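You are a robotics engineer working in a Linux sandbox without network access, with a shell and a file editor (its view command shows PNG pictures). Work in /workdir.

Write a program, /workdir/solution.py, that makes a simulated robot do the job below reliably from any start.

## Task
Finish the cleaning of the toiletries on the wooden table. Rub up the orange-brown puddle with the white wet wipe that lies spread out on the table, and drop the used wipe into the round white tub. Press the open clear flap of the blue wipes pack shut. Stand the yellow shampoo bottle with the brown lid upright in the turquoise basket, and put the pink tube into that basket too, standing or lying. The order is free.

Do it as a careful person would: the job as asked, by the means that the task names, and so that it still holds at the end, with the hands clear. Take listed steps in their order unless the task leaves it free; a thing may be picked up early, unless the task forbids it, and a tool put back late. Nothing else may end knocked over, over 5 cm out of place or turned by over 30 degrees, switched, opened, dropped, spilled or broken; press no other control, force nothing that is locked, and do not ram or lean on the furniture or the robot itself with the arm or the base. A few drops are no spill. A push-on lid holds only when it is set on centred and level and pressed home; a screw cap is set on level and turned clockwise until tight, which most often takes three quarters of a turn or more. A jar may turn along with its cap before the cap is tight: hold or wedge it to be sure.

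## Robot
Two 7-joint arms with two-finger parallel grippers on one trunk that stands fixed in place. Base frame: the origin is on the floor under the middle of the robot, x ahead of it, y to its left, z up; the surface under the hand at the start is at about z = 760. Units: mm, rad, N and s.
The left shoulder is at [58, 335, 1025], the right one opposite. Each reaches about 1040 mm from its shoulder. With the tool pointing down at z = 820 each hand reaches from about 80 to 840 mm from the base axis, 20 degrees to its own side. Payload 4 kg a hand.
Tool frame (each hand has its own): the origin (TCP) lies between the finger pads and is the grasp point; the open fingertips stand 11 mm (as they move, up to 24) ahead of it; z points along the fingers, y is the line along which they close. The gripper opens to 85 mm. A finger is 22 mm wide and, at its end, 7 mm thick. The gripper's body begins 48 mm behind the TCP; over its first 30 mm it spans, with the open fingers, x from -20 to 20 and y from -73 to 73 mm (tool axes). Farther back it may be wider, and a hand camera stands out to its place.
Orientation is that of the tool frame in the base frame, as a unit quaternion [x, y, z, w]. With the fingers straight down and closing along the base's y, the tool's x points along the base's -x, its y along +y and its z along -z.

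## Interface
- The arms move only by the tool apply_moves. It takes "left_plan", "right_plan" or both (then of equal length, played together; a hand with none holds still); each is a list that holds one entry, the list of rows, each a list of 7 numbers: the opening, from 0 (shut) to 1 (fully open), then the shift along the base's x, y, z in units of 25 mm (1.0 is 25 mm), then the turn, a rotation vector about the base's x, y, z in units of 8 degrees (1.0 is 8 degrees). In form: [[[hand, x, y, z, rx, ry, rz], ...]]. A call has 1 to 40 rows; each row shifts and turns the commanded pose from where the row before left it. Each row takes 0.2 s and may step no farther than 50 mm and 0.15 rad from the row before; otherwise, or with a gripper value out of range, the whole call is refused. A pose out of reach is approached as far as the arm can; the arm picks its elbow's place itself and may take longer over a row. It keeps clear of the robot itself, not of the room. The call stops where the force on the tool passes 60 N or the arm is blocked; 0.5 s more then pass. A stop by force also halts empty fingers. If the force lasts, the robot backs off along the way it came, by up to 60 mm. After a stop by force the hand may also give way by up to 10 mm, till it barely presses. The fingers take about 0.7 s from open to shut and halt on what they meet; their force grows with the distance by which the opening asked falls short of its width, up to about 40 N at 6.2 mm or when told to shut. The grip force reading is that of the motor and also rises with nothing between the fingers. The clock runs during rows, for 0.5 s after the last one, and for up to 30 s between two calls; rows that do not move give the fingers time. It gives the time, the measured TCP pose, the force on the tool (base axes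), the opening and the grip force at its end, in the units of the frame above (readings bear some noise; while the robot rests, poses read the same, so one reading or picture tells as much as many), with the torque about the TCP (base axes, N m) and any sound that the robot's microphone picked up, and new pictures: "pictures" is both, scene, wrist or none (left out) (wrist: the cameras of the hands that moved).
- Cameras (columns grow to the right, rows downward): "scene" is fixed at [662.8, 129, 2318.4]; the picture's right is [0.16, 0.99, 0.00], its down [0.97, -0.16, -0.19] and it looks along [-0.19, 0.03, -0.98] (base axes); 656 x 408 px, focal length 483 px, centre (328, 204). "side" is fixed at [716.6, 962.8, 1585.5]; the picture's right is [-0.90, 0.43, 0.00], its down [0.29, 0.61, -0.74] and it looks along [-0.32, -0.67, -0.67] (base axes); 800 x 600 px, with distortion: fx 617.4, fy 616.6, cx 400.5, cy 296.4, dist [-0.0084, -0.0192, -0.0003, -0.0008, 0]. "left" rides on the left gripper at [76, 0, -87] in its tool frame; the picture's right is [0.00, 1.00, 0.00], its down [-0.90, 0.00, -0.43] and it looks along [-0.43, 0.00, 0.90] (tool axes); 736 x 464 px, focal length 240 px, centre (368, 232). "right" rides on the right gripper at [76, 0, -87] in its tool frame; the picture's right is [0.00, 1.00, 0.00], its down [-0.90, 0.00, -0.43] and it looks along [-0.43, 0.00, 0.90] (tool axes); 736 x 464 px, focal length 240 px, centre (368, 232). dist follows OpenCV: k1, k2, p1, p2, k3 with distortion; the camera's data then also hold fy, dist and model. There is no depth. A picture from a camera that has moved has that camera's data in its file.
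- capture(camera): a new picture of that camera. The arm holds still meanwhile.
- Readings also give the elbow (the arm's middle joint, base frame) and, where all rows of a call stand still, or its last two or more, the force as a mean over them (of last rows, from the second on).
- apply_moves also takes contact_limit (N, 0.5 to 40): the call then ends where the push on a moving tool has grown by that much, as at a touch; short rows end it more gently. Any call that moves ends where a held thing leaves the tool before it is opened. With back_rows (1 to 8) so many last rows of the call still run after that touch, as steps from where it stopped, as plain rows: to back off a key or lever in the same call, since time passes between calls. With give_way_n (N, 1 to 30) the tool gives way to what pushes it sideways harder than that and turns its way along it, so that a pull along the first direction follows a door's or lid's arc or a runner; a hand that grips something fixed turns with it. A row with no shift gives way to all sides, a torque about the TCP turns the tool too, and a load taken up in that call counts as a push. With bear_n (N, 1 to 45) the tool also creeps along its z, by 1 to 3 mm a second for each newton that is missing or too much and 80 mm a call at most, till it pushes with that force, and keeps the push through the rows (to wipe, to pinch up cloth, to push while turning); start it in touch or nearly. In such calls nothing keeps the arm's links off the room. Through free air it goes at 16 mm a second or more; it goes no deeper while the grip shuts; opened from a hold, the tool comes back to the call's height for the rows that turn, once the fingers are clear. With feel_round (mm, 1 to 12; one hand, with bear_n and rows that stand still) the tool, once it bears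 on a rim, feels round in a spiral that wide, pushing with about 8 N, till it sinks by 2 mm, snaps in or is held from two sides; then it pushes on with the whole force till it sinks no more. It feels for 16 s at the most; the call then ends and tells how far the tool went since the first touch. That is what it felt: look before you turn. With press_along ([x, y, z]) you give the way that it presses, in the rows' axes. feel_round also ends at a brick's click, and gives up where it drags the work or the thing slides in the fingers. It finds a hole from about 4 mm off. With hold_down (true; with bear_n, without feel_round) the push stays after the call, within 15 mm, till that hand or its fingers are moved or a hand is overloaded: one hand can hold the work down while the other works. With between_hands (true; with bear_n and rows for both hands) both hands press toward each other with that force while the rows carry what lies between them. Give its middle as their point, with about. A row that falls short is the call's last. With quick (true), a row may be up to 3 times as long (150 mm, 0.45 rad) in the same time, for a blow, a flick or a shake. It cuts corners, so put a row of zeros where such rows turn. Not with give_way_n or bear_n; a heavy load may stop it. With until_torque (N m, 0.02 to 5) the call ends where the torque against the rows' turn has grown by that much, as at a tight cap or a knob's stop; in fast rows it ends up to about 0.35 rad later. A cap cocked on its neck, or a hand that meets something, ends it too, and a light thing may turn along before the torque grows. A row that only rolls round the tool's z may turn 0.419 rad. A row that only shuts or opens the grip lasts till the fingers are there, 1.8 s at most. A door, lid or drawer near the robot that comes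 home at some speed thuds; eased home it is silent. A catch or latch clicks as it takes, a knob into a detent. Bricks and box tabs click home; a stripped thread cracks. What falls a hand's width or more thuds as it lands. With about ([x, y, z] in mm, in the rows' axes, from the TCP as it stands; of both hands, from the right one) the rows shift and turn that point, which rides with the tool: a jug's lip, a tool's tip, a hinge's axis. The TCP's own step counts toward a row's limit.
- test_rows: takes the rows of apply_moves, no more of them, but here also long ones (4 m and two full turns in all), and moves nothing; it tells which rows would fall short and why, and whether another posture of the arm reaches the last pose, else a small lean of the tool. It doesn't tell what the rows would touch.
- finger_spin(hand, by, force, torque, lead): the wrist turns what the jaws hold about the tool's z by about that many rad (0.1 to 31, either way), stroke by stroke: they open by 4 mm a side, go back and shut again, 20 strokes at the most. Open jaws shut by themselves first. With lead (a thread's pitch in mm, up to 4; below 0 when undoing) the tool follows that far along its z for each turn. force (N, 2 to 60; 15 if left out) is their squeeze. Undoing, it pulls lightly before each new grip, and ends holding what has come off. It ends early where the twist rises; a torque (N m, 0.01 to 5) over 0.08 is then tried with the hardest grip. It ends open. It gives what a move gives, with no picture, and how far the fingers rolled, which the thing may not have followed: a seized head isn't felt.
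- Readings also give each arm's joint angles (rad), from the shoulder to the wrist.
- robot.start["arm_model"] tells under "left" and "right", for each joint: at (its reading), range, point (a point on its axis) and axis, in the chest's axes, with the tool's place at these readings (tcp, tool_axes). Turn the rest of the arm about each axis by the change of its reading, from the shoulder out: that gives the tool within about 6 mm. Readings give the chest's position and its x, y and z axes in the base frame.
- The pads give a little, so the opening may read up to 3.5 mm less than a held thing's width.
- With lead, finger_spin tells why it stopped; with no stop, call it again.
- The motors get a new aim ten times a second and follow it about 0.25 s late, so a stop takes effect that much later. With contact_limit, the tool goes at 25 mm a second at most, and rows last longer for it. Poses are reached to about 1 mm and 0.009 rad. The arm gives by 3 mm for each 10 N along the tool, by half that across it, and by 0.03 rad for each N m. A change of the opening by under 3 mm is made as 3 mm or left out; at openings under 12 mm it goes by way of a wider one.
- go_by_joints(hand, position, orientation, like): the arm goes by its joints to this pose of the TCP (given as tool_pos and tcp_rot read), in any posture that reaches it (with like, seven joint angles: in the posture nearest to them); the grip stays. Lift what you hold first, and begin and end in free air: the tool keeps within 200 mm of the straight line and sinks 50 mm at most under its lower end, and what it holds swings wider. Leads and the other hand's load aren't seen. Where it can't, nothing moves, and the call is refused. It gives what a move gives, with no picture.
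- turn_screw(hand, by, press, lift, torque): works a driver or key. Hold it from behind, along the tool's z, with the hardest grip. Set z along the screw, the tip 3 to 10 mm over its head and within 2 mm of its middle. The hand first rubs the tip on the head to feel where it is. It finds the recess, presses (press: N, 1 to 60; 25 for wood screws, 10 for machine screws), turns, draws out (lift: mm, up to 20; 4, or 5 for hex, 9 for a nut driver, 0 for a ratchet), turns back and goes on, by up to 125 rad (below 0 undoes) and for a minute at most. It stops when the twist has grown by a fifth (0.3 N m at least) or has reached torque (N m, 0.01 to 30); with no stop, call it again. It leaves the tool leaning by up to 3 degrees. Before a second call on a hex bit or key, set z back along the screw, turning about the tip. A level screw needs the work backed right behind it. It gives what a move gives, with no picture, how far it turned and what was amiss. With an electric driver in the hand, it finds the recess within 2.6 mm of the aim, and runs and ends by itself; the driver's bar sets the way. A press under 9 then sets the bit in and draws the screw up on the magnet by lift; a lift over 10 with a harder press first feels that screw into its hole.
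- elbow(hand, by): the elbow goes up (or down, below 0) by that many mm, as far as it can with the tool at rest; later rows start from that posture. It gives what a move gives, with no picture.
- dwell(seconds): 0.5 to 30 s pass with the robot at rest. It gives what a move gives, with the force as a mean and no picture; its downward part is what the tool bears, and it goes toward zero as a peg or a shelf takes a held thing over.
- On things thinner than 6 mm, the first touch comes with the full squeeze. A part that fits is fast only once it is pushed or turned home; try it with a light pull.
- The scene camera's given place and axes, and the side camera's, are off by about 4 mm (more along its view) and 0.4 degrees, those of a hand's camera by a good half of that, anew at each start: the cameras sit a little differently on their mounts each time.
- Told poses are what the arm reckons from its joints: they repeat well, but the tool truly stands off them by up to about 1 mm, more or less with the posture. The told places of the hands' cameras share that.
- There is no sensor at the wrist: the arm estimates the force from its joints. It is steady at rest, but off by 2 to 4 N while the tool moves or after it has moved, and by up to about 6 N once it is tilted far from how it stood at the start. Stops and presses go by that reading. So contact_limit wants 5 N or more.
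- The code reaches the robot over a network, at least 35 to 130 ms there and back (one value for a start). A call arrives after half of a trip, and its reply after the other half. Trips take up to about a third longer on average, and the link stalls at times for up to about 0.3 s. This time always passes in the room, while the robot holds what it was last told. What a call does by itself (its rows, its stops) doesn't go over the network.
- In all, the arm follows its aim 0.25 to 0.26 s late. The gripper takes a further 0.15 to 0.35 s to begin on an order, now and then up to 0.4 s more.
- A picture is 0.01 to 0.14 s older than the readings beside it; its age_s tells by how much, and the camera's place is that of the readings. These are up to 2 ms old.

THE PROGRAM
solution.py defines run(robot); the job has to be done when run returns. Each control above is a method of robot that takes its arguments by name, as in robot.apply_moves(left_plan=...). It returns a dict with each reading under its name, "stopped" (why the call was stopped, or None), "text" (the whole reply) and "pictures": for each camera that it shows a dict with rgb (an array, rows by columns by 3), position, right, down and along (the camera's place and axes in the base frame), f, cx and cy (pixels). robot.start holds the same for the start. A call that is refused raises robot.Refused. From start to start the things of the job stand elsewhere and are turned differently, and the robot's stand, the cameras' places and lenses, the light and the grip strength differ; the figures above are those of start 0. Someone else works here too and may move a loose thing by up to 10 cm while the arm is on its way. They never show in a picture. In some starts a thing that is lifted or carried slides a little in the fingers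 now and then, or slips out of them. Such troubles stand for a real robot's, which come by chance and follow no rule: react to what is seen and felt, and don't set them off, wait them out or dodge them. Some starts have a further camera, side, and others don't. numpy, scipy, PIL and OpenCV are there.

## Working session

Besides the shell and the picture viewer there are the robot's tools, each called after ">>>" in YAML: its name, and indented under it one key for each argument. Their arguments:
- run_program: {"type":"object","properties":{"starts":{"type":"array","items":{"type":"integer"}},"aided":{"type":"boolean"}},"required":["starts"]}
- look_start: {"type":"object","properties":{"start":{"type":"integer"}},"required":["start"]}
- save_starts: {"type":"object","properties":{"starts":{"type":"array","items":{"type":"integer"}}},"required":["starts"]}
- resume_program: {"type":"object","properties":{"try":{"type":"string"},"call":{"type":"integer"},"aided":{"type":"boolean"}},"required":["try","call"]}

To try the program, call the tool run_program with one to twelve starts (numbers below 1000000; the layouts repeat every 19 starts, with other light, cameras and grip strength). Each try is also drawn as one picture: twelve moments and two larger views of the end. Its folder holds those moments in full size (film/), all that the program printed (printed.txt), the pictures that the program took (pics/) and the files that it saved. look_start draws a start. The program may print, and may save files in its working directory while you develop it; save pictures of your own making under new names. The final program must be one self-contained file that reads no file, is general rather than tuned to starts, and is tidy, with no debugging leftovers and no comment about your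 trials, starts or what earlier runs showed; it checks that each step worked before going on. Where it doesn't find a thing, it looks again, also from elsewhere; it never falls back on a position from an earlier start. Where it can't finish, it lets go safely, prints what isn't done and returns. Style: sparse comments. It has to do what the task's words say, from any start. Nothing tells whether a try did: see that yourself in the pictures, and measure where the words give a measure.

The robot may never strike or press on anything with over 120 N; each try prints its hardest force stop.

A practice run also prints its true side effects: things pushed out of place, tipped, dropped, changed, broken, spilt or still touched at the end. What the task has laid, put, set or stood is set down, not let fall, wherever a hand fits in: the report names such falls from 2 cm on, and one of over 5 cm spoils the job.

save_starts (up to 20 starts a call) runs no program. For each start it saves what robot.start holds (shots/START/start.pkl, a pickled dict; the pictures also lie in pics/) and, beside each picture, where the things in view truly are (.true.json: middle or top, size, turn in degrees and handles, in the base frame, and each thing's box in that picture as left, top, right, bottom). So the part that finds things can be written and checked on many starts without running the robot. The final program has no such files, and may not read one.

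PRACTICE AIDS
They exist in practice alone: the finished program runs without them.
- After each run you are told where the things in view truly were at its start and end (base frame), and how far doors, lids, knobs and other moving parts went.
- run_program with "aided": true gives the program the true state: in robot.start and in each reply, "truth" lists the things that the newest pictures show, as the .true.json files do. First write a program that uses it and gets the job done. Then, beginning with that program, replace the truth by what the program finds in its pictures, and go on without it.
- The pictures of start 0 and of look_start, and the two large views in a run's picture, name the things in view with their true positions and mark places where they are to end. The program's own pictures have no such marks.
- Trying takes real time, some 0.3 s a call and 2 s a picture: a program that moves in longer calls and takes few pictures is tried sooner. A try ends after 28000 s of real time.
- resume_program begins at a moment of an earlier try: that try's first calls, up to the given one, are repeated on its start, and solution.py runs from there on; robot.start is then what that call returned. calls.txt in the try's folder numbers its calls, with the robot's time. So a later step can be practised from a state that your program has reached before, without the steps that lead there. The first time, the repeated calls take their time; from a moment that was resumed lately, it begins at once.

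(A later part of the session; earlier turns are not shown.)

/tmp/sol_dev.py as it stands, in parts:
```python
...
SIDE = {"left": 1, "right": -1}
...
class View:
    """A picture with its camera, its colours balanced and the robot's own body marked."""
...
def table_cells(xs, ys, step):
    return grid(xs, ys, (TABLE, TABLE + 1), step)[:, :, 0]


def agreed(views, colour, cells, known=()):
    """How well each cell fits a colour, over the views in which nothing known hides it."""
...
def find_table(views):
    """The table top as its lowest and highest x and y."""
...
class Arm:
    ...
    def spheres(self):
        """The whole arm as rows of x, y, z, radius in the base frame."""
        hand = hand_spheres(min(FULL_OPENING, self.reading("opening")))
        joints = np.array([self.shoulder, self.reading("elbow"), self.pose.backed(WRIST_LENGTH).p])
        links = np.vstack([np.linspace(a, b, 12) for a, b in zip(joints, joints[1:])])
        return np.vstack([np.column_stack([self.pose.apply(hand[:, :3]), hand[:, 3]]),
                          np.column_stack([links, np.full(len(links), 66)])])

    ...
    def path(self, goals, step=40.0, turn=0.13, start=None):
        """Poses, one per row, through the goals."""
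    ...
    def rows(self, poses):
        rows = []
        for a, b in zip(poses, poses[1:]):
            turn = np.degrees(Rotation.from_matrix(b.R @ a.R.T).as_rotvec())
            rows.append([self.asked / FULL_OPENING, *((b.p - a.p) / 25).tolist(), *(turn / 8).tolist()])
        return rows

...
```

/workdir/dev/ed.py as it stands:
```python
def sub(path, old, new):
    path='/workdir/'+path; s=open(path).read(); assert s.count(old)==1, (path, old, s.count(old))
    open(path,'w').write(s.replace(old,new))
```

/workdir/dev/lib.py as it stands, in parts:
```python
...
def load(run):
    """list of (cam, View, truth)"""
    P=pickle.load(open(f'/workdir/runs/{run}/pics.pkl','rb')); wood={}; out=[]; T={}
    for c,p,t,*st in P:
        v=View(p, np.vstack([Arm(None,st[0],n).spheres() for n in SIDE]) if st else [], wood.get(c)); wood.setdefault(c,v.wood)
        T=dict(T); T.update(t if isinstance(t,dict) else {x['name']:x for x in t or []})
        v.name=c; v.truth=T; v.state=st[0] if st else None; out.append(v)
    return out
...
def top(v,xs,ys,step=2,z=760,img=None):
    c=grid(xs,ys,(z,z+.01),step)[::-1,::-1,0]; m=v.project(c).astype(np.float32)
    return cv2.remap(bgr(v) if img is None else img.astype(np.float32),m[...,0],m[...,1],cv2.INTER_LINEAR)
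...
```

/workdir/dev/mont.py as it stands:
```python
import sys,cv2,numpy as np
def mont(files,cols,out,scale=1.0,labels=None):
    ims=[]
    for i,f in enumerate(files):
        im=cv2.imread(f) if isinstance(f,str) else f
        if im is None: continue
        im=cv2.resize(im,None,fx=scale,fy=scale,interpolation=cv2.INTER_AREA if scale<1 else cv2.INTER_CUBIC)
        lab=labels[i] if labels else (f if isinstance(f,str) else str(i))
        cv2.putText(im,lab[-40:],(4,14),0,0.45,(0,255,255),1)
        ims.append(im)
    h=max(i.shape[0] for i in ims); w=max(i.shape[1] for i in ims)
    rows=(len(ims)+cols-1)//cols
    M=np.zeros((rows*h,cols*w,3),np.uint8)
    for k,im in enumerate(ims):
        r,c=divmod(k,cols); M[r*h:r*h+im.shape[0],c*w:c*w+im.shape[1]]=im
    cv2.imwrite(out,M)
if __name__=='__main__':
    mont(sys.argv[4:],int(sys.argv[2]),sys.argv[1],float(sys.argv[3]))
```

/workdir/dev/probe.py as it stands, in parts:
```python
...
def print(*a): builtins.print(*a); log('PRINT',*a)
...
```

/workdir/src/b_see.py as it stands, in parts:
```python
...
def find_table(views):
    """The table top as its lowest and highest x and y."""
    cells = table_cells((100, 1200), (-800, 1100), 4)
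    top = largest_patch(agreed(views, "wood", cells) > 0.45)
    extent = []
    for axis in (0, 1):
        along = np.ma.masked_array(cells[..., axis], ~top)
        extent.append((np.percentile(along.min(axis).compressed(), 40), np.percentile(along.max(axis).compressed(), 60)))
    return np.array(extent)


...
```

```bash
cd /workdir && cat src/e_cell.py src/f_steps.py
```

```text
# ---------------------------------------------------------------- what is where

TRUSTED = 0.3
LOOKOUTS = (((410, 330, 1110), 15, 18), ((480, 330, 1090), 28, 50))  # place, turn inward, tilt
FURTHER_LOOKOUTS = (((560, 130, 1110), 0, 35), ((600, 400, 1110), 60, 35))
ASIDE = (400, 480, 1180), 45, 50


class Cell:
    """The robot and what it has seen of the table."""

    def __init__(self, robot):
        self.robot = robot
        self.state = dict(robot.start)
        self.cameras = list(robot.start["pictures"])
        self.arms = [Arm(robot, self.state, name) for name in SIDE]
        self.wood = {}
        self.extent = self.clutter = self.wipe = self.puddle = self.grasp = self.wiper = self.wipe_trail = None
        self.things = {}
        self.flap_shut = self.clean = self.binned = False
        self.passes = 0

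    def look(self, *cameras):
        body = np.vstack([arm.spheres() for arm in self.arms])
        views = []
        for camera in cameras or self.cameras:
            view = View(self.robot.capture(camera=camera)["pictures"][camera], body, self.wood.get(camera))
            self.wood[camera] = view.wood
            if self.extent is not None:
                view.mark_table(self.extent)
            if "basket" in self.things:
                view.mark_basket(self.things["basket"])
            views.append(view)
        return views

    def lookout(self, arm, place, inward, tilt):
        return tool_pose(np.multiply(place, [1, arm.side, 1]), -inward * arm.side, tilt)

    def withdraw(self, arm):
        """Take an empty hand up and back to its lookout."""
        if arm.pose.p[2] < 1060:
            here = arm.pose
            arm.move(here.at_height(max(here.p[2], 1000)), here.at_height(1070).shifted([min(0, 650 - here.p[0]) / 2, 0, 0]))
        arm.asked = FULL_OPENING
        home = self.lookout(arm, *LOOKOUTS[-1])
        if np.linalg.norm(home.p - arm.pose.p) > 5 or angle_between(home.R, arm.pose.R) > 3 or arm.is_twisted():
            arm.swing_to(home)
        if arm.reading("opening") < FULL_OPENING - 3:
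            arm.grip(FULL_OPENING)

    def make_way(self, arm, *poses):
        """Draw the other hand back if this one has work on its side."""
        for other in self.arms:
            if other is not arm and max(other.side * pose.p[1] for pose in poses) > 50:
                other.move(self.lookout(other, *ASIDE))

    def survey(self, thorough=False):
        """Look the whole table over with both hands empty, and find everything on it anew."""
        for arm in self.arms:
            self.withdraw(arm)
        views = self.look()
        for arm in self.arms:
            for lookout in LOOKOUTS[:1] + (FURTHER_LOOKOUTS if thorough else ()):
                arm.move(self.lookout(arm, *lookout))
                views += self.look(arm.name)
            arm.move(self.lookout(arm, *LOOKOUTS[-1]))
            self.withdraw(arm)
        if self.extent is None:
            self.extent = find_table(views)
            for view in views:
                view.mark_table(self.extent)
        for name in ("basket", "pack", "tub", "bottle", "tube"):
            if not self.find(name, views):
                self.things.pop(name, None)
        beside = self.things.pop("lotion", self.things.get("tube"))
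        if beside:
            self.find("lotion", views, beside.p)
        area = self.around(self.wipe_trail, 150) if self.wiper else self.extent
        self.wipe = find_wipe(views, area, self.bodies(), self.wiper is not None)
        known = self.bodies() + ([] if self.wipe is None else [self.wipe])
        self.clutter = find_clutter(views, self.extent, known)
        if not self.wiper:
            self.puddle = find_puddle(views, self.extent, known)

    def around(self, points, reach):
        """The part of the table within reach of the points."""
        points = np.atleast_2d(points)[:, :2]
        area = np.column_stack([points.min(0) - reach, points.max(0) + reach])
        return np.clip(area, self.extent[:, :1], self.extent[:, 1:])

    def find(self, name, views, near=None):
        """Look for a thing in these views and note its pose; False if it is not there."""
        area = self.extent if near is None else self.around(near, 160)
        pose, share = locate(name, views, area, self.floor if name in LYING else lambda point: TABLE)
        before = self.things.get(name)
        expected = pose is not None and before is not None and np.linalg.norm(pose.p - before.p) < 12
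        for view in views:
            view.memory.clear()
        if share < (TRUSTED / 2 if expected else TRUSTED):
            return False
        if name == "pack":
            pose = face_pack(pose, views)
        elif before is not None and pose.R[:, 0] @ before.R[:, 0] < 0:
            pose = Pose(pose.p, pose.R @ spin(UP, 180))
        self.things[name] = pose
        if name == "basket":
            for view in views:
                view.mark_basket(pose)
        return True

    def stayed(self, name, views, leeway, *in_front):
        """Look for a thing where it was last seen; True if it has hardly moved since."""
        before = self.things[name]
        for view in views:
            view.hidden |= view.covered(*in_front, grow=3)
        if not self.find(name, views, before.apply(SHAPES[name].middle)):
            raise Trouble(f"lost sight of the {name}")
        now = self.things[name]
        turned = 0 if name == "tub" else angle_between(now.R, before.R)
        return np.linalg.norm(now.p - before.p) < leeway and turned < leeway

    def in_basket(self, point):
        return "basket" in self.things and (abs(self.things["basket"].inverse().apply(point)[:2]) < [118, 80]).all()

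    def is_bare(self, point):
        patches = [patch for patch in (self.wipe, self.puddle) if patch is not None]
        return not self.in_basket(point) and all(np.linalg.norm(patch - point, axis=1).min() > 90 for patch in patches)

    def floor(self, point):
        return TABLE + BASKET_FLOOR * self.in_basket(point)

    def basket_places(self, name):
        """Upright poses in the basket, with costs; the tube keeps to an end to leave room for the bottle."""
        return [(standing(*self.things["basket"].apply([x, y, 0])[:2], yaw, TABLE + BASKET_FLOOR),
                 abs(y) / 100 + (name == "tube") * (72 - abs(x)) / 50)
                for yaw in range(0, 360, 15) for x in (-72, -55, -30, 0, 30, 55, 72) for y in (-25, 0, 25)]

    def table_places(self, name, near):
        """Resting poses on open parts of the table, with costs; best upright, else lying crosswise."""
        spots = np.array([spot for spot in table_cells(*(self.extent + [120, -120]), 40).reshape(-1, 3) if self.is_bare(spot)])
        free = self.room(name).tree.query(spots + 40 * UP)[0]
        costs = np.linalg.norm(spots[:, :2] - near[:2], axis=1) / 300 + np.maximum(0, 180 - free) / 50
        turns = [spin(UP, yaw) for yaw in range(0, 360, 15)]
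        turns += [lying(name, yaw, side) for yaw in range(0, 360, 30) for side in (1, -1)]
        return [(resting(name, R, spots[k]), costs[k] + 1 - R[2, 2] + abs(R[0, 2]) / 2)
                for k in np.argsort(costs)[:12] for R in turns]

    def bodies(self):
        flap = [self.things["pack"].apply(HINGE + OPEN_FLAP)] if "pack" in self.things else []
        return flap + [pose.apply(SHAPES[name].hull) for name, pose in self.things.items()]

    def room(self, without=None, arm=None):
        """All that a hand has to keep clear of; with an arm given, the other arm as well."""
        clouds = [self.clutter] + [pose.apply(SHAPES[name].skin) for name, pose in self.things.items() if name != without]
        if "basket" in self.things:
            clouds.append(self.things["basket"].apply(BASKET_INSIDE.skin))
        if "pack" in self.things and without != "pack" and not self.flap_shut:
            clouds.append(self.things["pack"].apply(HINGE + OPEN_FLAP))
        for other in self.arms if arm else ():
            if other is not arm:
                clouds += [ball[:3] + ball[3] * BALL for ball in other.spheres()]
        return Room(clouds)

    def travel(self, arm, goal, load=np.zeros((0, 4)), without=None, step=40.0):
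        spheres = np.vstack([hand_spheres(max(arm.asked, min(FULL_OPENING, arm.reading("opening")))), load])
        arm.go(*route(arm, goal, self.room(without, arm), spheres), step=step)

    def need(self, *names):
        for name in names:
            if name not in self.things:
                raise Trouble(f"the {name} was not found")


# ---------------------------------------------------------------- tube and bottle

HANDY = np.array([480.0, 50.0, TABLE])


def is_in_basket(cell, name):
    pose = cell.things.get(name)
    return bool(pose) and cell.in_basket(pose.apply(SHAPES[name].middle)) and (name == "tube" or upright(pose))


def seen_hold(grasp, views):
    """How the thing lies in the fingers now, as the tool's pose in its frame."""
    name, tool = grasp.name, grasp.arm.pose
    if not grasp.arm.holds(4):
        raise Trouble(f"the {name} has slipped out")
    score = partial(merit, name, views)
    expected = tool @ grasp.held.inverse()
    closing = tool.R[:, 1]
    sinking = closing[2] * closing - UP
    fits = []
    for turns, axes in (([0], np.zeros((0, 3))), (range(-90, 91, 15), closing[None])):
        swings = [Pose(tool.p, spin(closing, turn)) @ expected.shifted(-tool.p) for turn in turns]
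        pose = max((swing.shifted(slide * sinking) for slide in range(0, 49, 12) for swing in swings), key=score)
        for reach in (6, 3):
            pose = fit(name, pose, views, tool.R.T, axes, tool.p, reach)
        fits.append(pose)
    slid, swung = fits
    pose = swung if score(swung) > 1.12 * score(slid) and angle_between(swung.R, expected.R) > 5 else slid
    if trust(name, views, pose) < TRUSTED:
        return grasp.held
    return pose.shifted(closing * (closing @ (expected.p - pose.p))).inverse() @ tool


def pick_up(cell, grasp, destination):
    arm, name = grasp.arm, grasp.name
    cell.make_way(arm, cell.things[name], destination)
    arm.asked = grasp.opening
    hover = (cell.things[name] @ grasp.approach).backed(HOVER)
    top = cell.things[name].apply(SHAPES[name].hull)[:, 2].max()
    cell.travel(arm, hover.at_height(max(hover.p[2], top + 25)))
    arm.lift_elbow()
    if not cell.stayed(name, cell.look(), 12):
        raise Trouble(f"the {name} has been moved")
    tool = cell.things[name] @ grasp.approach
    arm.go(tool.backed(HOVER - 15), tool, step=20)
    arm.grip(0)
    if abs(arm.reading("opening") - grasp.width) > 10:
        raise Trouble(f"the fingers missed the {name}")
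    cell.grasp = grasp
    arm.go(tool.shifted(45 * UP), step=15)
    planned, grasp.held = grasp.held, seen_hold(grasp, cell.look())
    if np.linalg.norm(planned.p - grasp.held.p) > 18 and upright(cell.things[name]):
        hanging = arm.pose @ grasp.held.inverse()
        set_down(cell, standing(*hanging.p[:2], heading(hanging.R[:, 0]), cell.floor(hanging.p)))
        raise Trouble(f"the {name} slid in the fingers")


def carry(cell, places):
    """Take the held thing to above the best of the places, and return that place."""
    grasp = cell.grasp
    arm, name = grasp.arm, grasp.name
    place = find_place(grasp, places, cell.room(name, arm), arm.pose)[1]
    if place is None:
        raise Trouble(f"no place to set the {name} down")
    body = np.vstack([SHAPES[name].outline, SHAPES[name].ring(0, 28) - 20 * UP])
    load = as_spheres(grasp.held.inverse().apply(body))
    cell.travel(arm, (place @ grasp.held).shifted(OVER_RIM * UP), load, name, step=30)
    arm.lift_elbow()
    return place


def set_down(cell, place):
    """Lower the held thing till it rests, let go and back away; False if something is in the way."""
    grasp = cell.grasp
    arm, tool = grasp.arm, place @ grasp.held
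    if arm.touch_down(tool, 30) and arm.pose.p[2] > tool.p[2] + 45:
        arm.go(arm.pose.at_height(tool.p[2] + OVER_RIM), step=15)
        return False
    arm.grip(min(grasp.opening, grasp.width + 20))
    cell.grasp, cell.things[grasp.name] = None, place
    arm.move(arm.pose.backed(HOVER), step=15)
    return True


def deliver(cell, places):
    """Set the held thing down at the best of the places, once neither it nor the basket shifts any more."""
    grasp = cell.grasp
    for _ in range(6):
        place = carry(cell, places())
        views = cell.look()
        before, grasp.held = grasp.held, seen_hold(grasp, views)
        steady = np.linalg.norm(before.p - grasp.held.p) < 10 and angle_between(before.R, grasp.held.R) < 4
        body = (grasp.arm.pose @ grasp.held.inverse()).apply(SHAPES[grasp.name].hull)
        in_place = not cell.in_basket(place.p) or cell.stayed("basket", views, 8, body)
        if steady and in_place and set_down(cell, place):
            return
    raise Trouble(f"the {grasp.name} could not be set down")


def make_handy(cell, name):
    """Move a thing that lies awkwardly to a place on the table from which it can be taken to the basket."""
    room, places = cell.room(name), cell.table_places(name, HANDY)
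    while plan := plan_transfer(cell.arms, name, cell.things[name], places, room):
        grasp, place = plan
        if plan_transfer(cell.arms, name, place, cell.basket_places(name), room):
            pick_up(cell, grasp, place)
            deliver(cell, lambda: [(pose, 0 if pose is place else 5 + cost) for pose, cost in places])
            return
        places = [(pose, cost) for pose, cost in places
                  if pose.R[:, 2] @ place.R[:, 2] < 0.95 or np.linalg.norm(pose.p - place.p) > 90]
    raise Trouble(f"no way to take hold of the {name}")


def put_in_basket(cell, name):
    cell.need(name, "basket")
    plan = plan_transfer(cell.arms, name, cell.things[name], cell.basket_places(name), cell.room(name))
    if plan:
        pick_up(cell, *plan)
        deliver(cell, partial(cell.basket_places, name))
    else:
        make_handy(cell, name)


# ---------------------------------------------------------------- the flap

def shut_flap(cell):
    cell.need("pack")

    def fingertips_at(across, height):
        return cell.things["pack"].apply(HINGE + [0, across, height + tip_length(0)])

    sweep = [(-60, 35), (-10, 35), (10, 35), (30, 28), (45, 15), (50, 10)]
    yaw = heading(cell.things["pack"].R[:, 0])
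    arm, R = best_stance(cell.arms, [fingertips_at(*at) for at in sweep], (yaw, yaw + 180), cell.room("pack"), 0, 110)
    arm.asked = FULL_OPENING
    cell.travel(arm, Pose(fingertips_at(-30, 110), R))
    if not cell.stayed("pack", cell.look(), 8):
        raise Trouble("the pack has been moved")
    arm.grip(0)
    arm.go(Pose(fingertips_at(-60, 90), R), Pose(fingertips_at(*sweep[0]), R), step=20)
    arm.clicked = False
    arm.go(*(Pose(fingertips_at(*at), R) for at in sweep[1:]), step=10)
    arm.move(Pose(fingertips_at(50, -12), R), step=3, contact_limit=6)
    for _ in range(10):
        if arm.clicked or arm.reading("force")[2] > 46:
            break
        arm.move(arm.pose.shifted(-2 * UP))
    cell.flap_shut = arm.clicked
    arm.move(Pose(fingertips_at(50, 110), R), step=25)
    if not cell.flap_shut:
        raise Trouble("the flap did not click")


# ---------------------------------------------------------------- puddle and wipe

PINCH_OPENING = 60.0
HANGING_WIPE = grid((-45, 46), (-30, 31), (30, 111), 15).reshape(-1, 3)
LANE = 15.0


def spread(points):
    """The middle of a patch of the table and the heading of its long side."""
    (x, y), sides, angle = cv2.minAreaRect(points[:, :2].astype(np.float32))
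    return np.array([x, y, TABLE]), angle + 90 * (sides[1] > sides[0])


def pinch_wipe(cell):
    if cell.wipe is None:
        raise Trouble("the wipe was not found")
    middle, yaw = spread(cell.wipe)
    touch = middle + tip_length(PINCH_OPENING) * UP
    stops = [cell.things["tub"].p + 120 * UP] + ([] if cell.clean else [spread(cell.puddle)[0] + 25 * UP])
    arms = [arm for arm in cell.arms if all(arm.reaches(point) for point in stops)]
    azimuths = range(0, 360, 15) if cell.wiper else (yaw - 90, yaw + 90)
    arm, R = best_stance(arms, [touch], azimuths, cell.room(), PINCH_OPENING, 130)
    arm.asked = PINCH_OPENING
    cell.travel(arm, Pose(touch + 110 * UP, R))
    arm.lift_elbow()
    wipe = find_wipe(cell.look(), cell.around(middle, 220), cell.bodies(), cell.wiper is not None)
    if wipe is None or np.linalg.norm(spread(wipe)[0] - middle) > 20:
        raise Trouble("the wipe has been moved")
    arm.go(Pose(touch + 25 * UP, R), step=25)
    if not arm.touch_down(Pose(touch, R), 10):
        raise Trouble("the fingers did not meet the table")
    cell.wiper, cell.wipe_trail = arm, [middle, *stops]
    rows = arm.still(3)
    arm.asked = 0.0
    arm.play(rows + arm.still(4), bear_n=8)
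    arm.go(Pose(touch + 130 * UP, R), step=20)


def check_wipe(cell):
    if not cell.wiper.holds():
        raise Trouble("the wipe is not in the fingers")


def zigzag(patch, yaw):
    """The turning points of strokes that cover a patch lane by lane."""
    frame = standing(*patch[:, :2].mean(0), yaw)
    along, across, _ = frame.inverse().apply(patch).T
    points = []
    for k, lane in enumerate(np.linspace(across.min(), across.max(), 2 + int(np.ptp(across) / LANE))):
        ends = along[abs(across - lane) < LANE]
        points += [[end, lane, tip_length(0)] for end in (ends.min() - 5, ends.max() + 5)[::(-1) ** k]]
    return frame.apply(points)


def rub(cell, yaw):
    """Press the wipe on the table and work it to and fro over the whole puddle."""
    arm, room, hand = cell.wiper, cell.room(), hand_spheres(0)
    points = zigzag(cell.puddle, yaw)
    middle = points.mean(0)
    R = best_stance([arm], (points + middle) / 2, range(0, 360, 15), room, 0, 130, Room.FAR)[1]
    strokes = []
    for point in points:
        drawn_in = [Pose(middle + share * (point - middle), R) for share in np.linspace(1, 0.5, 6)]
        strokes.append(next((pose for pose in drawn_in if room.gap([pose], hand) > 10), drawn_in[-1]))
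    cell.travel(arm, strokes[0].shifted(125 * UP), as_spheres(HANGING_WIPE))
    arm.go(strokes[0].shifted(22 * UP), step=20)
    check_wipe(cell)
    if not arm.touch_down(strokes[0].shifted(2 * UP), 10):
        raise Trouble("the wipe did not meet the table")
    stopped = arm.play(arm.still(2) + arm.rows(arm.path(strokes[1:], 15, start=strokes[0])), bear_n=8)["stopped"]
    arm.go(Pose(arm.pose.p, R).at_height(TABLE + 150), step=20)
    check_wipe(cell)
    cell.passes += not stopped


def stain_left(cell):
    """Step back with the wipe and see what is left of the puddle."""
    arm, middle = cell.wiper, spread(cell.puddle)[0]
    azimuth = twist(arm.pose.R)
    cell.travel(arm, tool_pose(middle + spin(UP, azimuth) @ [-130, 0, 190], azimuth, 20), as_spheres(HANGING_WIPE))
    cells = table_cells(*cell.around(middle, 150), 3)
    stain = stain_map(cell.look(), cells, cell.bodies() + [arm.pose.p + HANGING_WIPE * [1.2, 1.8, -1]])
    stained = ndimage.binary_opening(stain > 0.04)
    close = cKDTree(cell.puddle).query(cells)[0] < 25
    return cells[ndimage.binary_propagation(stained & close, mask=stained)]


def bin_wipe(cell):
    arm = cell.wiper
    for _ in range(4):
        inside = cell.things["tub"].p + 100 * UP
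        R = best_stance([arm], [inside], range(0, 360, 15), cell.room(), 45, 130)[1]
        cell.travel(arm, Pose(inside + 130 * UP, R), as_spheres(HANGING_WIPE), step=30)
        if cell.stayed("tub", cell.look(), 8):
            break
    check_wipe(cell)
    inside = cell.things["tub"].p + 100 * UP
    arm.go(Pose(inside + 120 * UP, R), Pose(inside, R), step=12)
    arm.grip(45)
    arm.play(arm.still(3))
    cell.binned = True
    arm.go(Pose(inside + 130 * UP, R), step=20)


def clean_up(cell):
    cell.need("tub")
    if cell.puddle is None:
        raise Trouble("the puddle was not found")
    pinch_wipe(cell)
    check_wipe(cell)
    for _ in range(0 if cell.clean else 7):
        rub(cell, spread(cell.puddle)[1] + 60 * cell.passes)
        if cell.passes >= 3:
            left = stain_left(cell)
            cell.clean, cell.puddle = len(left) == 0, np.vstack([cell.puddle, left])
        if cell.clean:
            break
    bin_wipe(cell)


# ---------------------------------------------------------------- the job

Step = namedtuple("Step", "task is_done do")
STEPS = (
    Step("putting the tube into the basket", partial(is_in_basket, name="tube"), partial(put_in_basket, name="tube")),
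    Step("standing the shampoo in it", partial(is_in_basket, name="bottle"), partial(put_in_basket, name="bottle")),
    Step("shutting the flap", lambda cell: cell.flap_shut, shut_flap),
    Step("dropping the wipe into the tub", lambda cell: cell.binned and cell.wipe is None, clean_up),
)
ATTEMPTS = 6


def let_go(cell):
    """Put down what a hand still holds, on a free part of the table or else right where it is."""
    grasp = cell.grasp
    for arm in cell.arms:
        if arm.holds():
            arm.play(arm.still(3))
        with suppress(Trouble, cell.robot.Refused):
            if grasp and grasp.arm is arm and arm.holds(4):
                deliver(cell, partial(cell.table_places, grasp.name, arm.pose.p))
            elif arm is cell.wiper and arm.holds():
                cell.travel(arm, Pose(cell.wipe_trail[0] + 150 * UP, arm.pose.R), as_spheres(HANGING_WIPE))
        if arm.holds():
            arm.touch_down(arm.pose.at_height(TABLE + 35), 0)
        if arm.asked == 0 or arm.pose.p[2] < 1000:
            arm.grip(max(arm.asked, arm.reading("opening") + 20))
            arm.move(arm.pose.backed(HOVER), step=20)
    cell.grasp = None


def run(robot):
    cell = Cell(robot)
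    attempts = dict.fromkeys(STEPS, 0)
    troubled = False
    for _ in range(len(STEPS) * ATTEMPTS + 1):
        try:
            cell.survey(thorough=troubled)
            step = next((step for step in STEPS if not step.is_done(cell) and attempts[step] < ATTEMPTS), None)
            if step is None:
                break
            attempts[step] += 1
            step.do(cell)
            troubled = False
        except (Trouble, robot.Refused) as trouble:
            print(f"Looking again: {trouble}.")
            troubled = True
            with suppress(Trouble, robot.Refused):
                let_go(cell)
    for step in STEPS:
        if not step.is_done(cell):
            print(f"Not done: {step.task}.")
    if not cell.clean:
        print("Not done: rubbing up the puddle.")
```

```bash
cd /workdir && cat dev/t27.py; echo ------; cat dev/t28.py; echo ------; cat dev/t12.py; echo -----; cat dev/build.sh; echo -----; cat dev/probe.py; echo ----; cat dev/lib.py; ls /tmp/first_* | wc -l; ls runs | tail -30; df -h /tmp /workdir
```

```text
from t12 import *
cell,V=replay('018_start89',0,6)
print(cell.extent)
ims=[]
for v in V:
    im=bgr(v); draw(im,v,table_cells(*cell.extent,10).reshape(-1,3)); ims.append(np.vstack([cv2.resize(im,(560,370)),cv2.resize(classes(v),(560,370))]))
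cv2.imwrite('/tmp/m.png',np.hstack([ims[0],ims[2],ims[3]]))
------
from lib import *
import re
for f in sorted(glob.glob('/workdir/runs/01[3-8]_start*/pics.pkl')):
    run=f.split('/')[-2]; P=pickle.load(open(f,'rb'))[:6]; n=3+any(p[0]=='side' for p in P[:4])
    pickle.dump(P[:n+2],open(f'/tmp/first_{run}.pkl','wb'))
    V=[View(p,np.vstack([Arm(None,st,a).spheres() for a in SIDE])) for c,p,T,st,k in P[:n+2]]
    w=np.array(P[0][2]['wet wipe']['centre'])
    print(run,n,(find_table(V)-w[:2,None]).round().ravel(),flush=True)
------
from lib import *
import resource, types
def rss(): return resource.getrusage(resource.RUSAGE_SELF).ru_maxrss//1024
class Fake:
    Refused=KeyError
    def __init__(s,run,lo,hi):
        s.P=pickle.load(open(f'/workdir/runs/{run}/pics.pkl','rb'))[lo:hi]; s.start=dict(s.P[0][3],pictures={c:0 for c,*_ in s.P[:4] if c in('scene','side') or True}); s.k=0
def replay(run,lo,hi,cell=None):
    f=Fake(run,lo,hi); cell=cell or Cell(f); P=list(f.P); allv=[]
    def look(*cams):
        out=[]
        for _ in cams or f.start['pictures']:
            c,p,T,st,n=P.pop(0); cell.state.update(st); cell.T=T
            cell.robot=types.SimpleNamespace(capture=lambda camera:{'pictures':{camera:p}})
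            out+=Cell.look(cell,c)
        allv.extend(out); return out
    cell.look=look; cell.withdraw=lambda a:None
    for a in cell.arms: a.move=lambda *a,**k:None
    cell.survey(hi-lo>7); return cell,allv
if __name__=='__main__':
    print(rss()); t=time.time(); cell,V=replay('013_start57',36,42); print(rss(),time.time()-t)
    pk=cell.things['pack']; c=pk.inverse().apply(cell.clutter); c=c[(abs(c[:,0])<200)&(abs(c[:,1])<200)]; print(len(c),c.min(0),c.max(0))
-----
#!/bin/bash
# usage: build.sh            -> final;  build.sh 0,1,2 [extra.py] -> dev with these steps
cd /workdir
cat src/*.py > solution.py
if [ -n "$1" ]; then cat dev/probe.py >> solution.py; echo "_ONLY=($1,)" >> solution.py; [ -n "$2" ] && cat $2 >> solution.py; fi
python -m py_compile solution.py && wc -l solution.py
-----


# ---- DEV ----
import time, pickle, traceback
_log=open('log.txt','w')
import builtins
def log(*a): builtins.print(*a, file=_log, flush=True)
def print(*a): builtins.print(*a); log('PRINT',*a)
_TRUE = dict(bottle='shampoo bottle', tube='face wash tube', basket='plastic basket', tub='waste tub', pack='wipes pack', wipe='wet wipe')
class Spy:
    def __init__(s, robot):
        s.r = robot; s.start = robot.start; s.Refused = robot.Refused; s.T = {}; s.n=0; s.see(robot.start); s.pics=[]; s.S=dict(robot.start)
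    def see(s, rep):
        for t in rep.get('truth', []):
            n = t['name']; o = s.T.get(n); s.T[n] = t
            if o and n in list(_TRUE.values())+['wipes pack flap'] and (np.linalg.norm(np.subtract(o['centre'], t['centre'])) > 1.5 or abs(o.get('yaw',0)-t.get('yaw',0))>1 or o.get('tilt')!=t.get('tilt')):
                log('      TRUE', n, o['centre'], '->', t['centre'], t.get('yaw'), t.get('tilt'), t.get('now',''))
    def __getattr__(s, k):
        f = getattr(s.r, k)
        def g(**kw):
            rep = f(**kw); s.n+=1; s.S.update(rep)
            if k in ('apply_moves','elbow','go_by_joints'):
                h = kw.get('hand') or ('left' if 'left_plan' in kw else 'right')
                log(f"   #{s.n} t={rep['t']} {h[0]} {len(kw[h+'_plan'][0]) if k=='apply_moves' else k}", np.round(rep[h+'_tool_pos']).astype(int).tolist(), 'F', np.round(rep[h+'_force']).astype(int).tolist(), 'op', rep[h+'_opening'], 'q', np.round(rep[h+'_joint angles'],1).tolist(), rep['stopped'] or '', [l for l in rep['text'].split('\n') if 'heard' in l] or '')
            s.see(rep)
            for c,p in rep.get('pictures',{}).items(): s.pics.append((c,p,dict(s.T),{k:v for k,v in s.S.items() if k not in ('pictures','truth','text')},s.n))
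            return rep
        return g
_spy=None
def _truth(n):
    t=_spy.T.get(_TRUE.get(n))
    return (t['centre'],t.get('yaw'),t.get('tilt')) if t else ''
def _show(n,pose):
    mid={'bottle':73,'tube':73}.get(n,0)
    return '%s yaw %.0f tilt %.0f'%(pose.apply([0,0,mid]).round().tolist(), heading(pose.R[:,0]), np.degrees(np.arccos(np.clip(pose.R[2,2],-1,1))))
def _wrap(name, after):
    f=globals()[name]
    def g(*a,**k):
        t0=time.time(); r=f(*a,**k); after(r,time.time()-t0,*a,**k); return r
    globals()[name]=g
_wrap('locate', lambda r,dt,n,*a,**k: log('  SEE',n,_show(n,r[0]) if r[0] is not None else None,'q%.2f'%r[1],'| true',_truth(n),'pic',len(_spy.pics)))
_wrap('seen_hold', lambda r,dt,g,v: (lambda n: log('  HOLD',n,'held',g.held.p.round(),'->',r.p.round(),'rot %.1f'%angle_between(r.R,g.held.R),_show(n,g.arm.pose@r.inverse()),'q%.2f'%trust(n,v,g.arm.pose@r.inverse()),'| true',_truth(n),'pic',len(_spy.pics)))(g.name))
_wrap('plan_transfer', lambda g,dt,arms,n,pose,*a: (g:=g and g[0],) and log('PLAN',n,*((g.arm.name,'cost %.2f h %.0f w %.0f az %.0f tilt %.0f cam %.2f'%(g.cost,g.held.p[2],g.width,twist((pose@g.approach).R),np.degrees(np.arccos(-(pose@g.approach).R[2,2])),(pose@g.approach).R[2,0])) if g else ('NONE',)),'dt %.1f'%dt))
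_wrap('find_wipe', lambda r,dt,*a: log('  WIPE',None if r is None else (r.mean(0).round(),len(r)*9),_truth('wipe')))
_wrap('find_puddle', lambda r,dt,*a: log('  PUDDLE',None if r is None else (r.mean(0).round(),len(r)*9)))
_wrap('stain_left', lambda r,dt,*a: log('  STAIN',len(r),'pic',len(_spy.pics)))
_run=run
def run(robot):
    global _spy, STEPS
    _spy=Spy(robot); STEPS=tuple(STEPS[i] for i in _ONLY)
    try: _run(_spy)
    finally: pickle.dump(_spy.pics, open('pics.pkl','wb'))
----
import sys,pickle,glob,time; sys.path[:0]=['/workdir/dev']
import os
_src=''.join(open(f'/workdir/src/{n}').read() for n in sorted(os.listdir('/workdir/src')) if n.endswith('.py'))
open('/tmp/sol_dev.py','w').write(_src); sys.path.insert(0,'/tmp')
from sol_dev import *
from mont import mont
TRUE = dict(bottle='shampoo bottle', tube='face wash tube', basket='plastic basket', tub='waste tub', pack='wipes pack', wipe='wet wipe')
def load(run):
    """list of (cam, View, truth)"""
    P=pickle.load(open(f'/workdir/runs/{run}/pics.pkl','rb')); wood={}; out=[]; T={}
    for c,p,t,*st in P:
        v=View(p, np.vstack([Arm(None,st[0],n).spheres() for n in SIDE]) if st else [], wood.get(c)); wood.setdefault(c,v.wood)
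        T=dict(T); T.update(t if isinstance(t,dict) else {x['name']:x for x in t or []})
        v.name=c; v.truth=T; v.state=st[0] if st else None; out.append(v)
    return out
def bgr(v,g=1.25): return np.clip(v.rgb[:,:,::-1]*255*g,0,255).astype(np.uint8).copy()
PAL=dict(wood=(40,70,100),pale=(170,170,170),white=(255,255,255),brown=(20,20,130),yellow=(0,255,255),pink=(200,100,255),turquoise=(255,255,0),blue=(255,60,0))
def classes(v):
    im=np.zeros(v.rgb.shape,np.uint8); im[:]=(0,110,0)
    for k,c in PAL.items():
        if k in COLOURS: im[v.colour(k)>.5]=c
    im[v.hidden]//=3
    return im
def truepose(T,n):
    t=T[TRUE[n]]; z=t.get('foot_top_z',[760])[0]-(10.5 if n=='tube' else 0)
    return standing(*t['centre'][:2], t.get('yaw',0), z)
def err(n,pose,T):
    t=truepose(T,n); d=pose.p-t.p; y=(heading(pose.R[:,0])-heading(t.R[:,0])+90)%180-90
    return '%5.1f %5.1f %4.0f%s'%(d[0],d[1],0 if n=='tub' else y,'' if pose.R[2,2]>.9 else ' LYING')
def draw(im,v,pts,c=(0,255,0)):
    if v.depth(pts).min()>5: cv2.polylines(im,[np.int32(v.silhouette(pts)*16)],True,c,1,cv2.LINE_AA,4)
def survey_of(r):
    V=load(r); V=[v for i,v in enumerate(V) if v.name in('left','right') or (v.name=='scene' and i<3)]
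    ext=find_table(V)
    for v in V: v.mark_table(ext)
    return V,ext
def top(v,xs,ys,step=2,z=760,img=None):
    c=grid(xs,ys,(z,z+.01),step)[::-1,::-1,0]; m=v.project(c).astype(np.float32)
    return cv2.remap(bgr(v) if img is None else img.astype(np.float32),m[...,0],m[...,1],cv2.INTER_LINEAR)
def loadp(run, lo=0, hi=None):
    P=pickle.load(open(f'/workdir/runs/{run}/pics.pkl','rb')); wood={}; out=[]
    for i,(c,p,T,st,*n) in enumerate(P[:hi]):
        if i<lo and c in wood: out.append(None); continue
        v=View(p,np.vstack([Arm(None,st,a).spheres() for a in SIDE]),wood.get(c)); wood.setdefault(c,v.wood)
        v.truth=T if isinstance(T,dict) else {x['name']:x for x in T or []}; v.name=c; v.state=st; out.append(v)
    return out
def tp(v,n):
    t=v.truth[TRUE[n]]; return standing(*t['centre'][:2],t['yaw'],t['centre'][2]-73)
def show(n,pose):
    return '%s yaw %.0f tilt %.0f'%(pose.apply([0,0,73]).round().tolist(), heading(pose.R[:,0]), np.degrees(np.arccos(np.clip(pose.R[2,2],-1,1))))
def prep(V):
    T=V[-1].truth; w=T[TRUE['wipe']]['centre']; 
    ext=find_table(V)
    for v in V: v.mark_table(ext); v.mark_basket(truepose(T,'basket') if 'foot_top_z' not in T[TRUE['basket']] else standing(*T[TRUE['basket']]['centre'][:2],T[TRUE['basket']]['yaw']))
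    return ext
43
014_start70
014_start71
014_start72
014_start73
014_start74
014_start75
015_start76
015_start77
015_start78
015_start79
015_start80
015_start81
016_start77
016_start78
016_start79
016_start80
016_start82
016_start83
017_start77
017_start79
017_start82
017_start83
017_start84
017_start85
018_start86
018_start87
018_start88
018_start89
018_start90
018_start91
Filesystem      Size  Used Avail Use% Mounted on
/dev/vda        252G   11G   71G  13% /
/dev/vda        252G   11G   71G  13% /
```

```bash
cd /workdir && cat > dev/t29.py <<'E'
from lib import *
ims=[]
def first(run):
    P=pickle.load(open(f'/tmp/first_{run}.pkl','rb'))
    V=[View(p,np.vstack([Arm(None,st,a).spheres() for a in SIDE])) for c,p,T,st,k in P]
    for v,p in zip(V,P): v.name=p[0]
    return V,P[0][2]
if __name__=='__main__':
  for run in sys.argv[1:]:
    V,T=first(run)
    cells = table_cells((100, 1200), (-800, 1100), 4)
    a=agreed(V,'wood',cells); e=find_table(V); w=np.array(T['wet wipe']['centre'])
    print(run,(e-w[:2,None]).round().ravel(),[v.name for v in V])
    row=[cv2.cvtColor(np.uint8(a[::-1,::-1]*255),cv2.COLOR_GRAY2BGR)]
    for v in V[:1]+[v for v in V if v.name=='side']+[v for v in V if v.name=='left'][:1]: row.append(top(v,(100,1200),(-800,1100),4))
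    ims.append(np.hstack(row))
  cv2.imwrite('/tmp/m.png',np.vstack(ims))
E
cd dev && python t29.py 018_start89 018_start88 017_start84 014_start70
```

```text
018_start89 [-175.  577. -423. 1190.] ['scene', 'right', 'left', 'side', 'left', 'right']
018_start88 [-165.  579. -423.  977.] ['scene', 'right', 'left', 'side', 'left', 'right']
017_start84 [-169.  571. -423.  973.] ['scene', 'right', 'left', 'side', 'left', 'right']
014_start70 [-171.  573. -427.  969.] ['scene', 'right', 'left', 'side', 'left', 'right']
```

View /tmp/m.png

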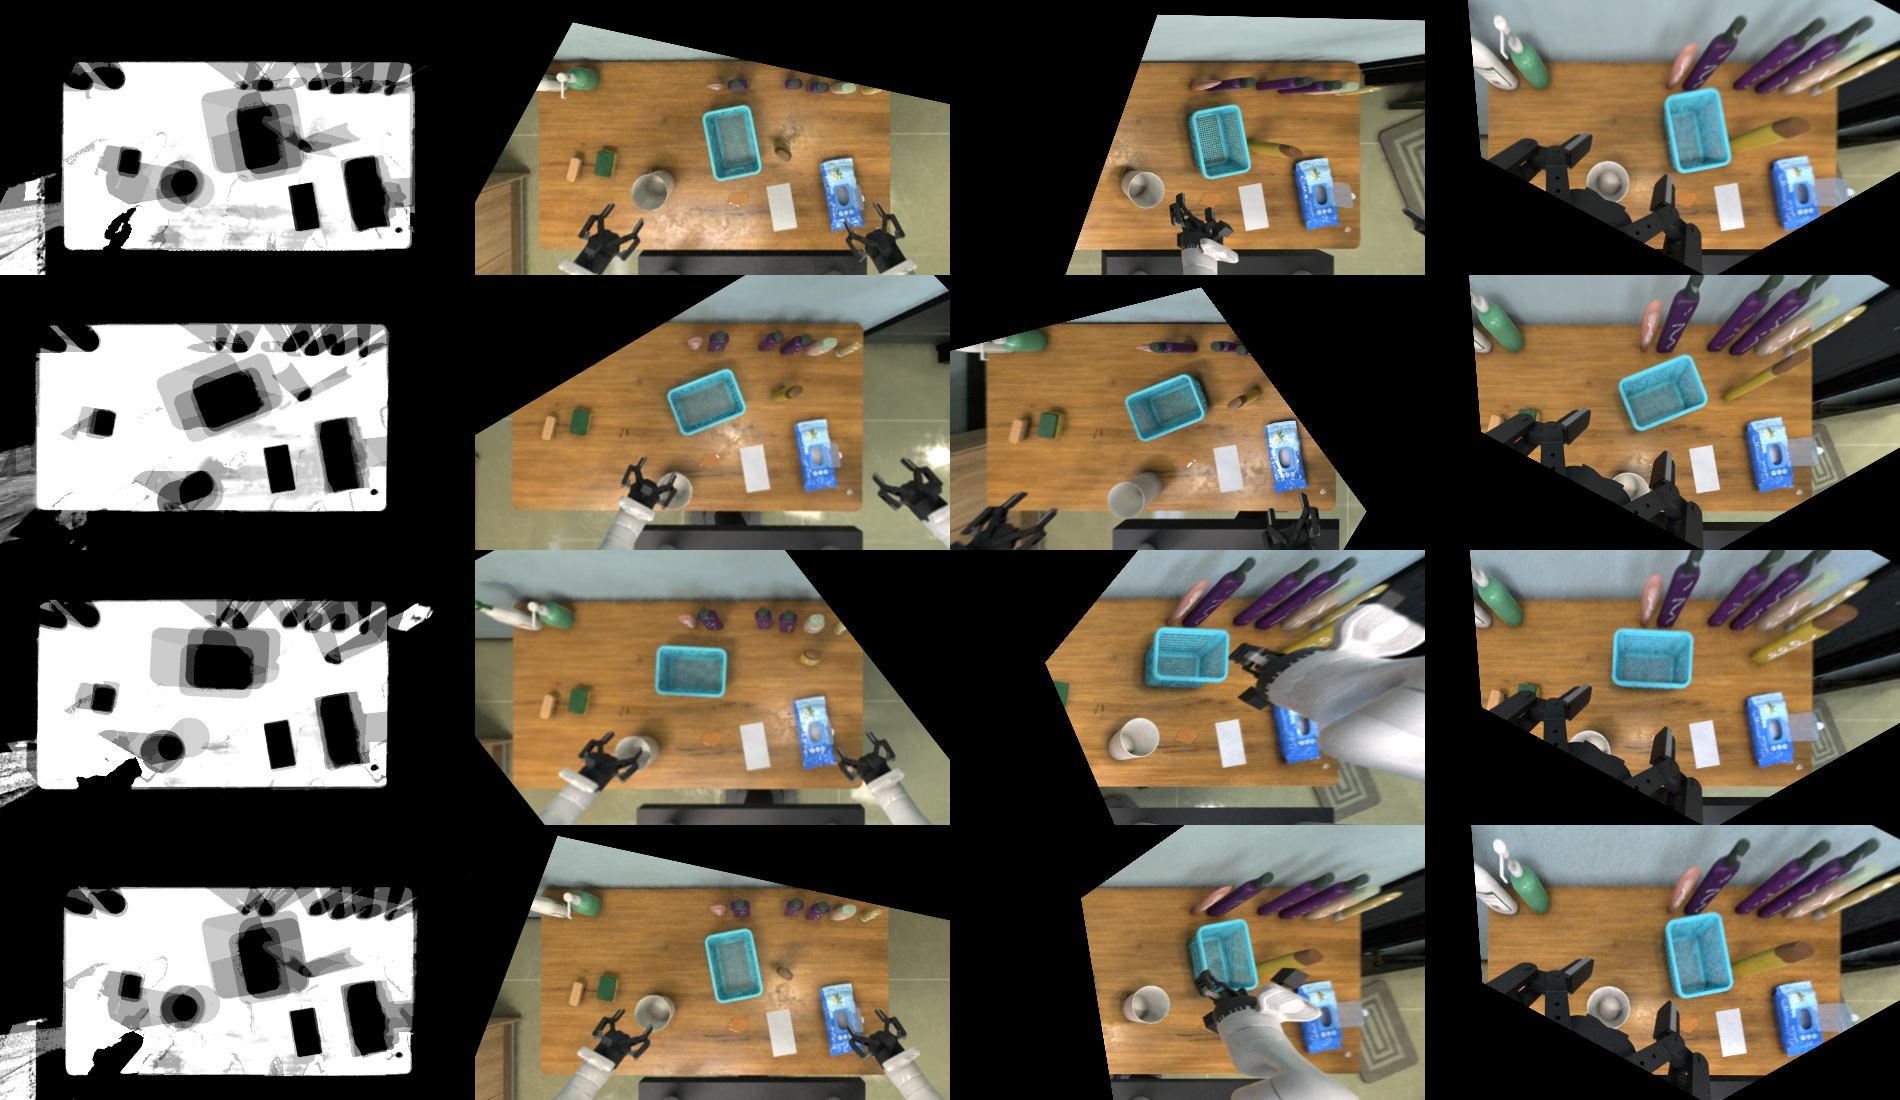

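```bash
cd /workdir && cat dev/ed.py && python - <<'E'
import sys; sys.path.insert(0,'dev')
from ed import sub
sub('src/b_see.py','''    extent = []
    for axis in (0, 1):
        along = np.ma.masked_array(cells[..., axis], ~top)
        extent.append((np.percentile(along.min(axis).compressed(), 40), np.percentile(along.max(axis).compressed(), 60)))
    return np.array(extent)
''','''    rows = np.flatnonzero(top.sum(1) > 0.3 * top.sum(1).max())
    columns = np.flatnonzero(top[rows].mean(0) > 0.6)
    return np.array([cells[rows[[0, -1]], 0, 0], cells[0, columns[[0, -1]], 1]])
''')
E
cat > dev/t30.py <<'E'
from t29 import *
for f in sorted(glob.glob('/tmp/first_*.pkl')):
    run=f[11:-4]; V,T=first(run); w=np.array(T['wet wipe']['centre'])
    print(run,(find_table(V)-w[:2,None]).round().ravel(),(find_table([v for v in V if v.name!='side'])-w[:2,None]).round().ravel(),flush=True)
E
cd dev && python t30.py
```

```text
def sub(path, old, new):
    path='/workdir/'+path; s=open(path).read(); assert s.count(old)==1, (path, old, s.count(old))
    open(path,'w').write(s.replace(old,new))
013_start57 [-171.  573. -421.  959.] [-171.  581. -421.  955.]
013_start58 [-179.  569. -423.  965.] [-183.  569. -419.  965.]
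013_start59 [-175.  573. -421.  963.] [-171.  577. -421.  959.]
013_start60 [-171.  573. -421.  971.] [-171.  573. -421.  971.]
013_start61 [-179.  569. -417.  967.] [-171.  569. -421.  967.]
013_start62 [-179.  573. -421.  983.] [-179.  569. -421.  975.]
013_start63 [-175.  577. -421.  959.] [-179.  573. -421.  959.]
013_start65 [-169.  575. -419.  965.] [-169.  571. -419.  965.]
013_start68 [-169.  571. -421.  975.] [-169.  567. -421.  975.]
014_start64 [-175.  577. -421.  971.] [-175.  577. -421.  971.]
014_start66 [-183.  569. -419.  973.] [-183.  569. -419.  973.]
014_start67 [-169.  575. -421.  983.] [-169.  575. -421.  983.]
014_start69 [-173.  571. -427.  973.] [-169.  571. -427.  961.]
014_start70 [-171.  573. -423.  965.] [-171.  573. -423.  965.]
014_start71 [-179.  573. -423.  973.] [-179.  573. -423.  973.]
014_start72 [-175.  577. -421.  979.] [-175.  577. -421.  979.]
014_start73 [-175.  573. -421.  971.] [-175.  573. -421.  971.]
014_start74 [-175.  577. -423.  969.] [-175.  577. -423.  969.]
014_start75 [-179.  573. -423.  973.] [-179.  565. -423.  973.]
015_start76 [-171.  577. -421.  963.] [-171.  581. -421.  959.]
015_start77 [-175.  569. -419.  973.] [-175.  569. -419.  973.]
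015_start78 [-175.  577. -421.  971.] [-171.  573. -421.  971.]
015_start79 [-179.  577. -421.  967.] [-171.  577. -421.  963.]
015_start80 [-175.  577. -425.  971.] [-175.  577. -425.  971.]
015_start81 [-175.  577. -425.  979.] [-175.  577. -421.  979.]
016_start77 [-175.  569. -419.  973.] [-175.  569. -419.  973.]
016_start78 [-175.  577. -421.  971.] [-175.  573. -421.  971.]
016_start79 [-179.  577. -421.  967.] [-171.  577. -421.  963.]
016_start80 [-175.  577. -425.  971.] [-171.  577. -425.  971.]
016_start82 [-171.  577. -421.  959.] [-171.  573. -421.  959.]
016_start83 [-171.  581. -425.  979.] [-171.  577. -425.  979.]
017_start77 [-175.  569. -419.  973.] [-175.  569. -419.  973.]
017_start79 [-179.  577. -421.  967.] [-171.  577. -421.  963.]
017_start82 [-171.  573. -421.  959.] [-171.  573. -421.  959.]
017_start83 [-171.  581. -425.  979.] [-171.  577. -425.  979.]
017_start84 [-169.  571. -423.  969.] [-173.  571. -423.  969.]
017_start85 [-175.  577. -423.  981.] [-175.  573. -419.  981.]
018_start86 [-173.  575. -425.  951.] [-173.  575. -425.  951.]
018_start87 [-169.  575. -421.  967.] [-169.  575. -421.  967.]
018_start88 [-165.  579. -423.  977.] [-165.  575. -423.  973.]
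018_start89 [-175.  577. -423.  969.] [-175.  577. -423.  969.]
018_start90 [-179.  573. -415.  981.] [-179.  573. -423.  981.]
018_start91 [-171.  581. -421.  979.] [-171.  577. -421.  979.]
```

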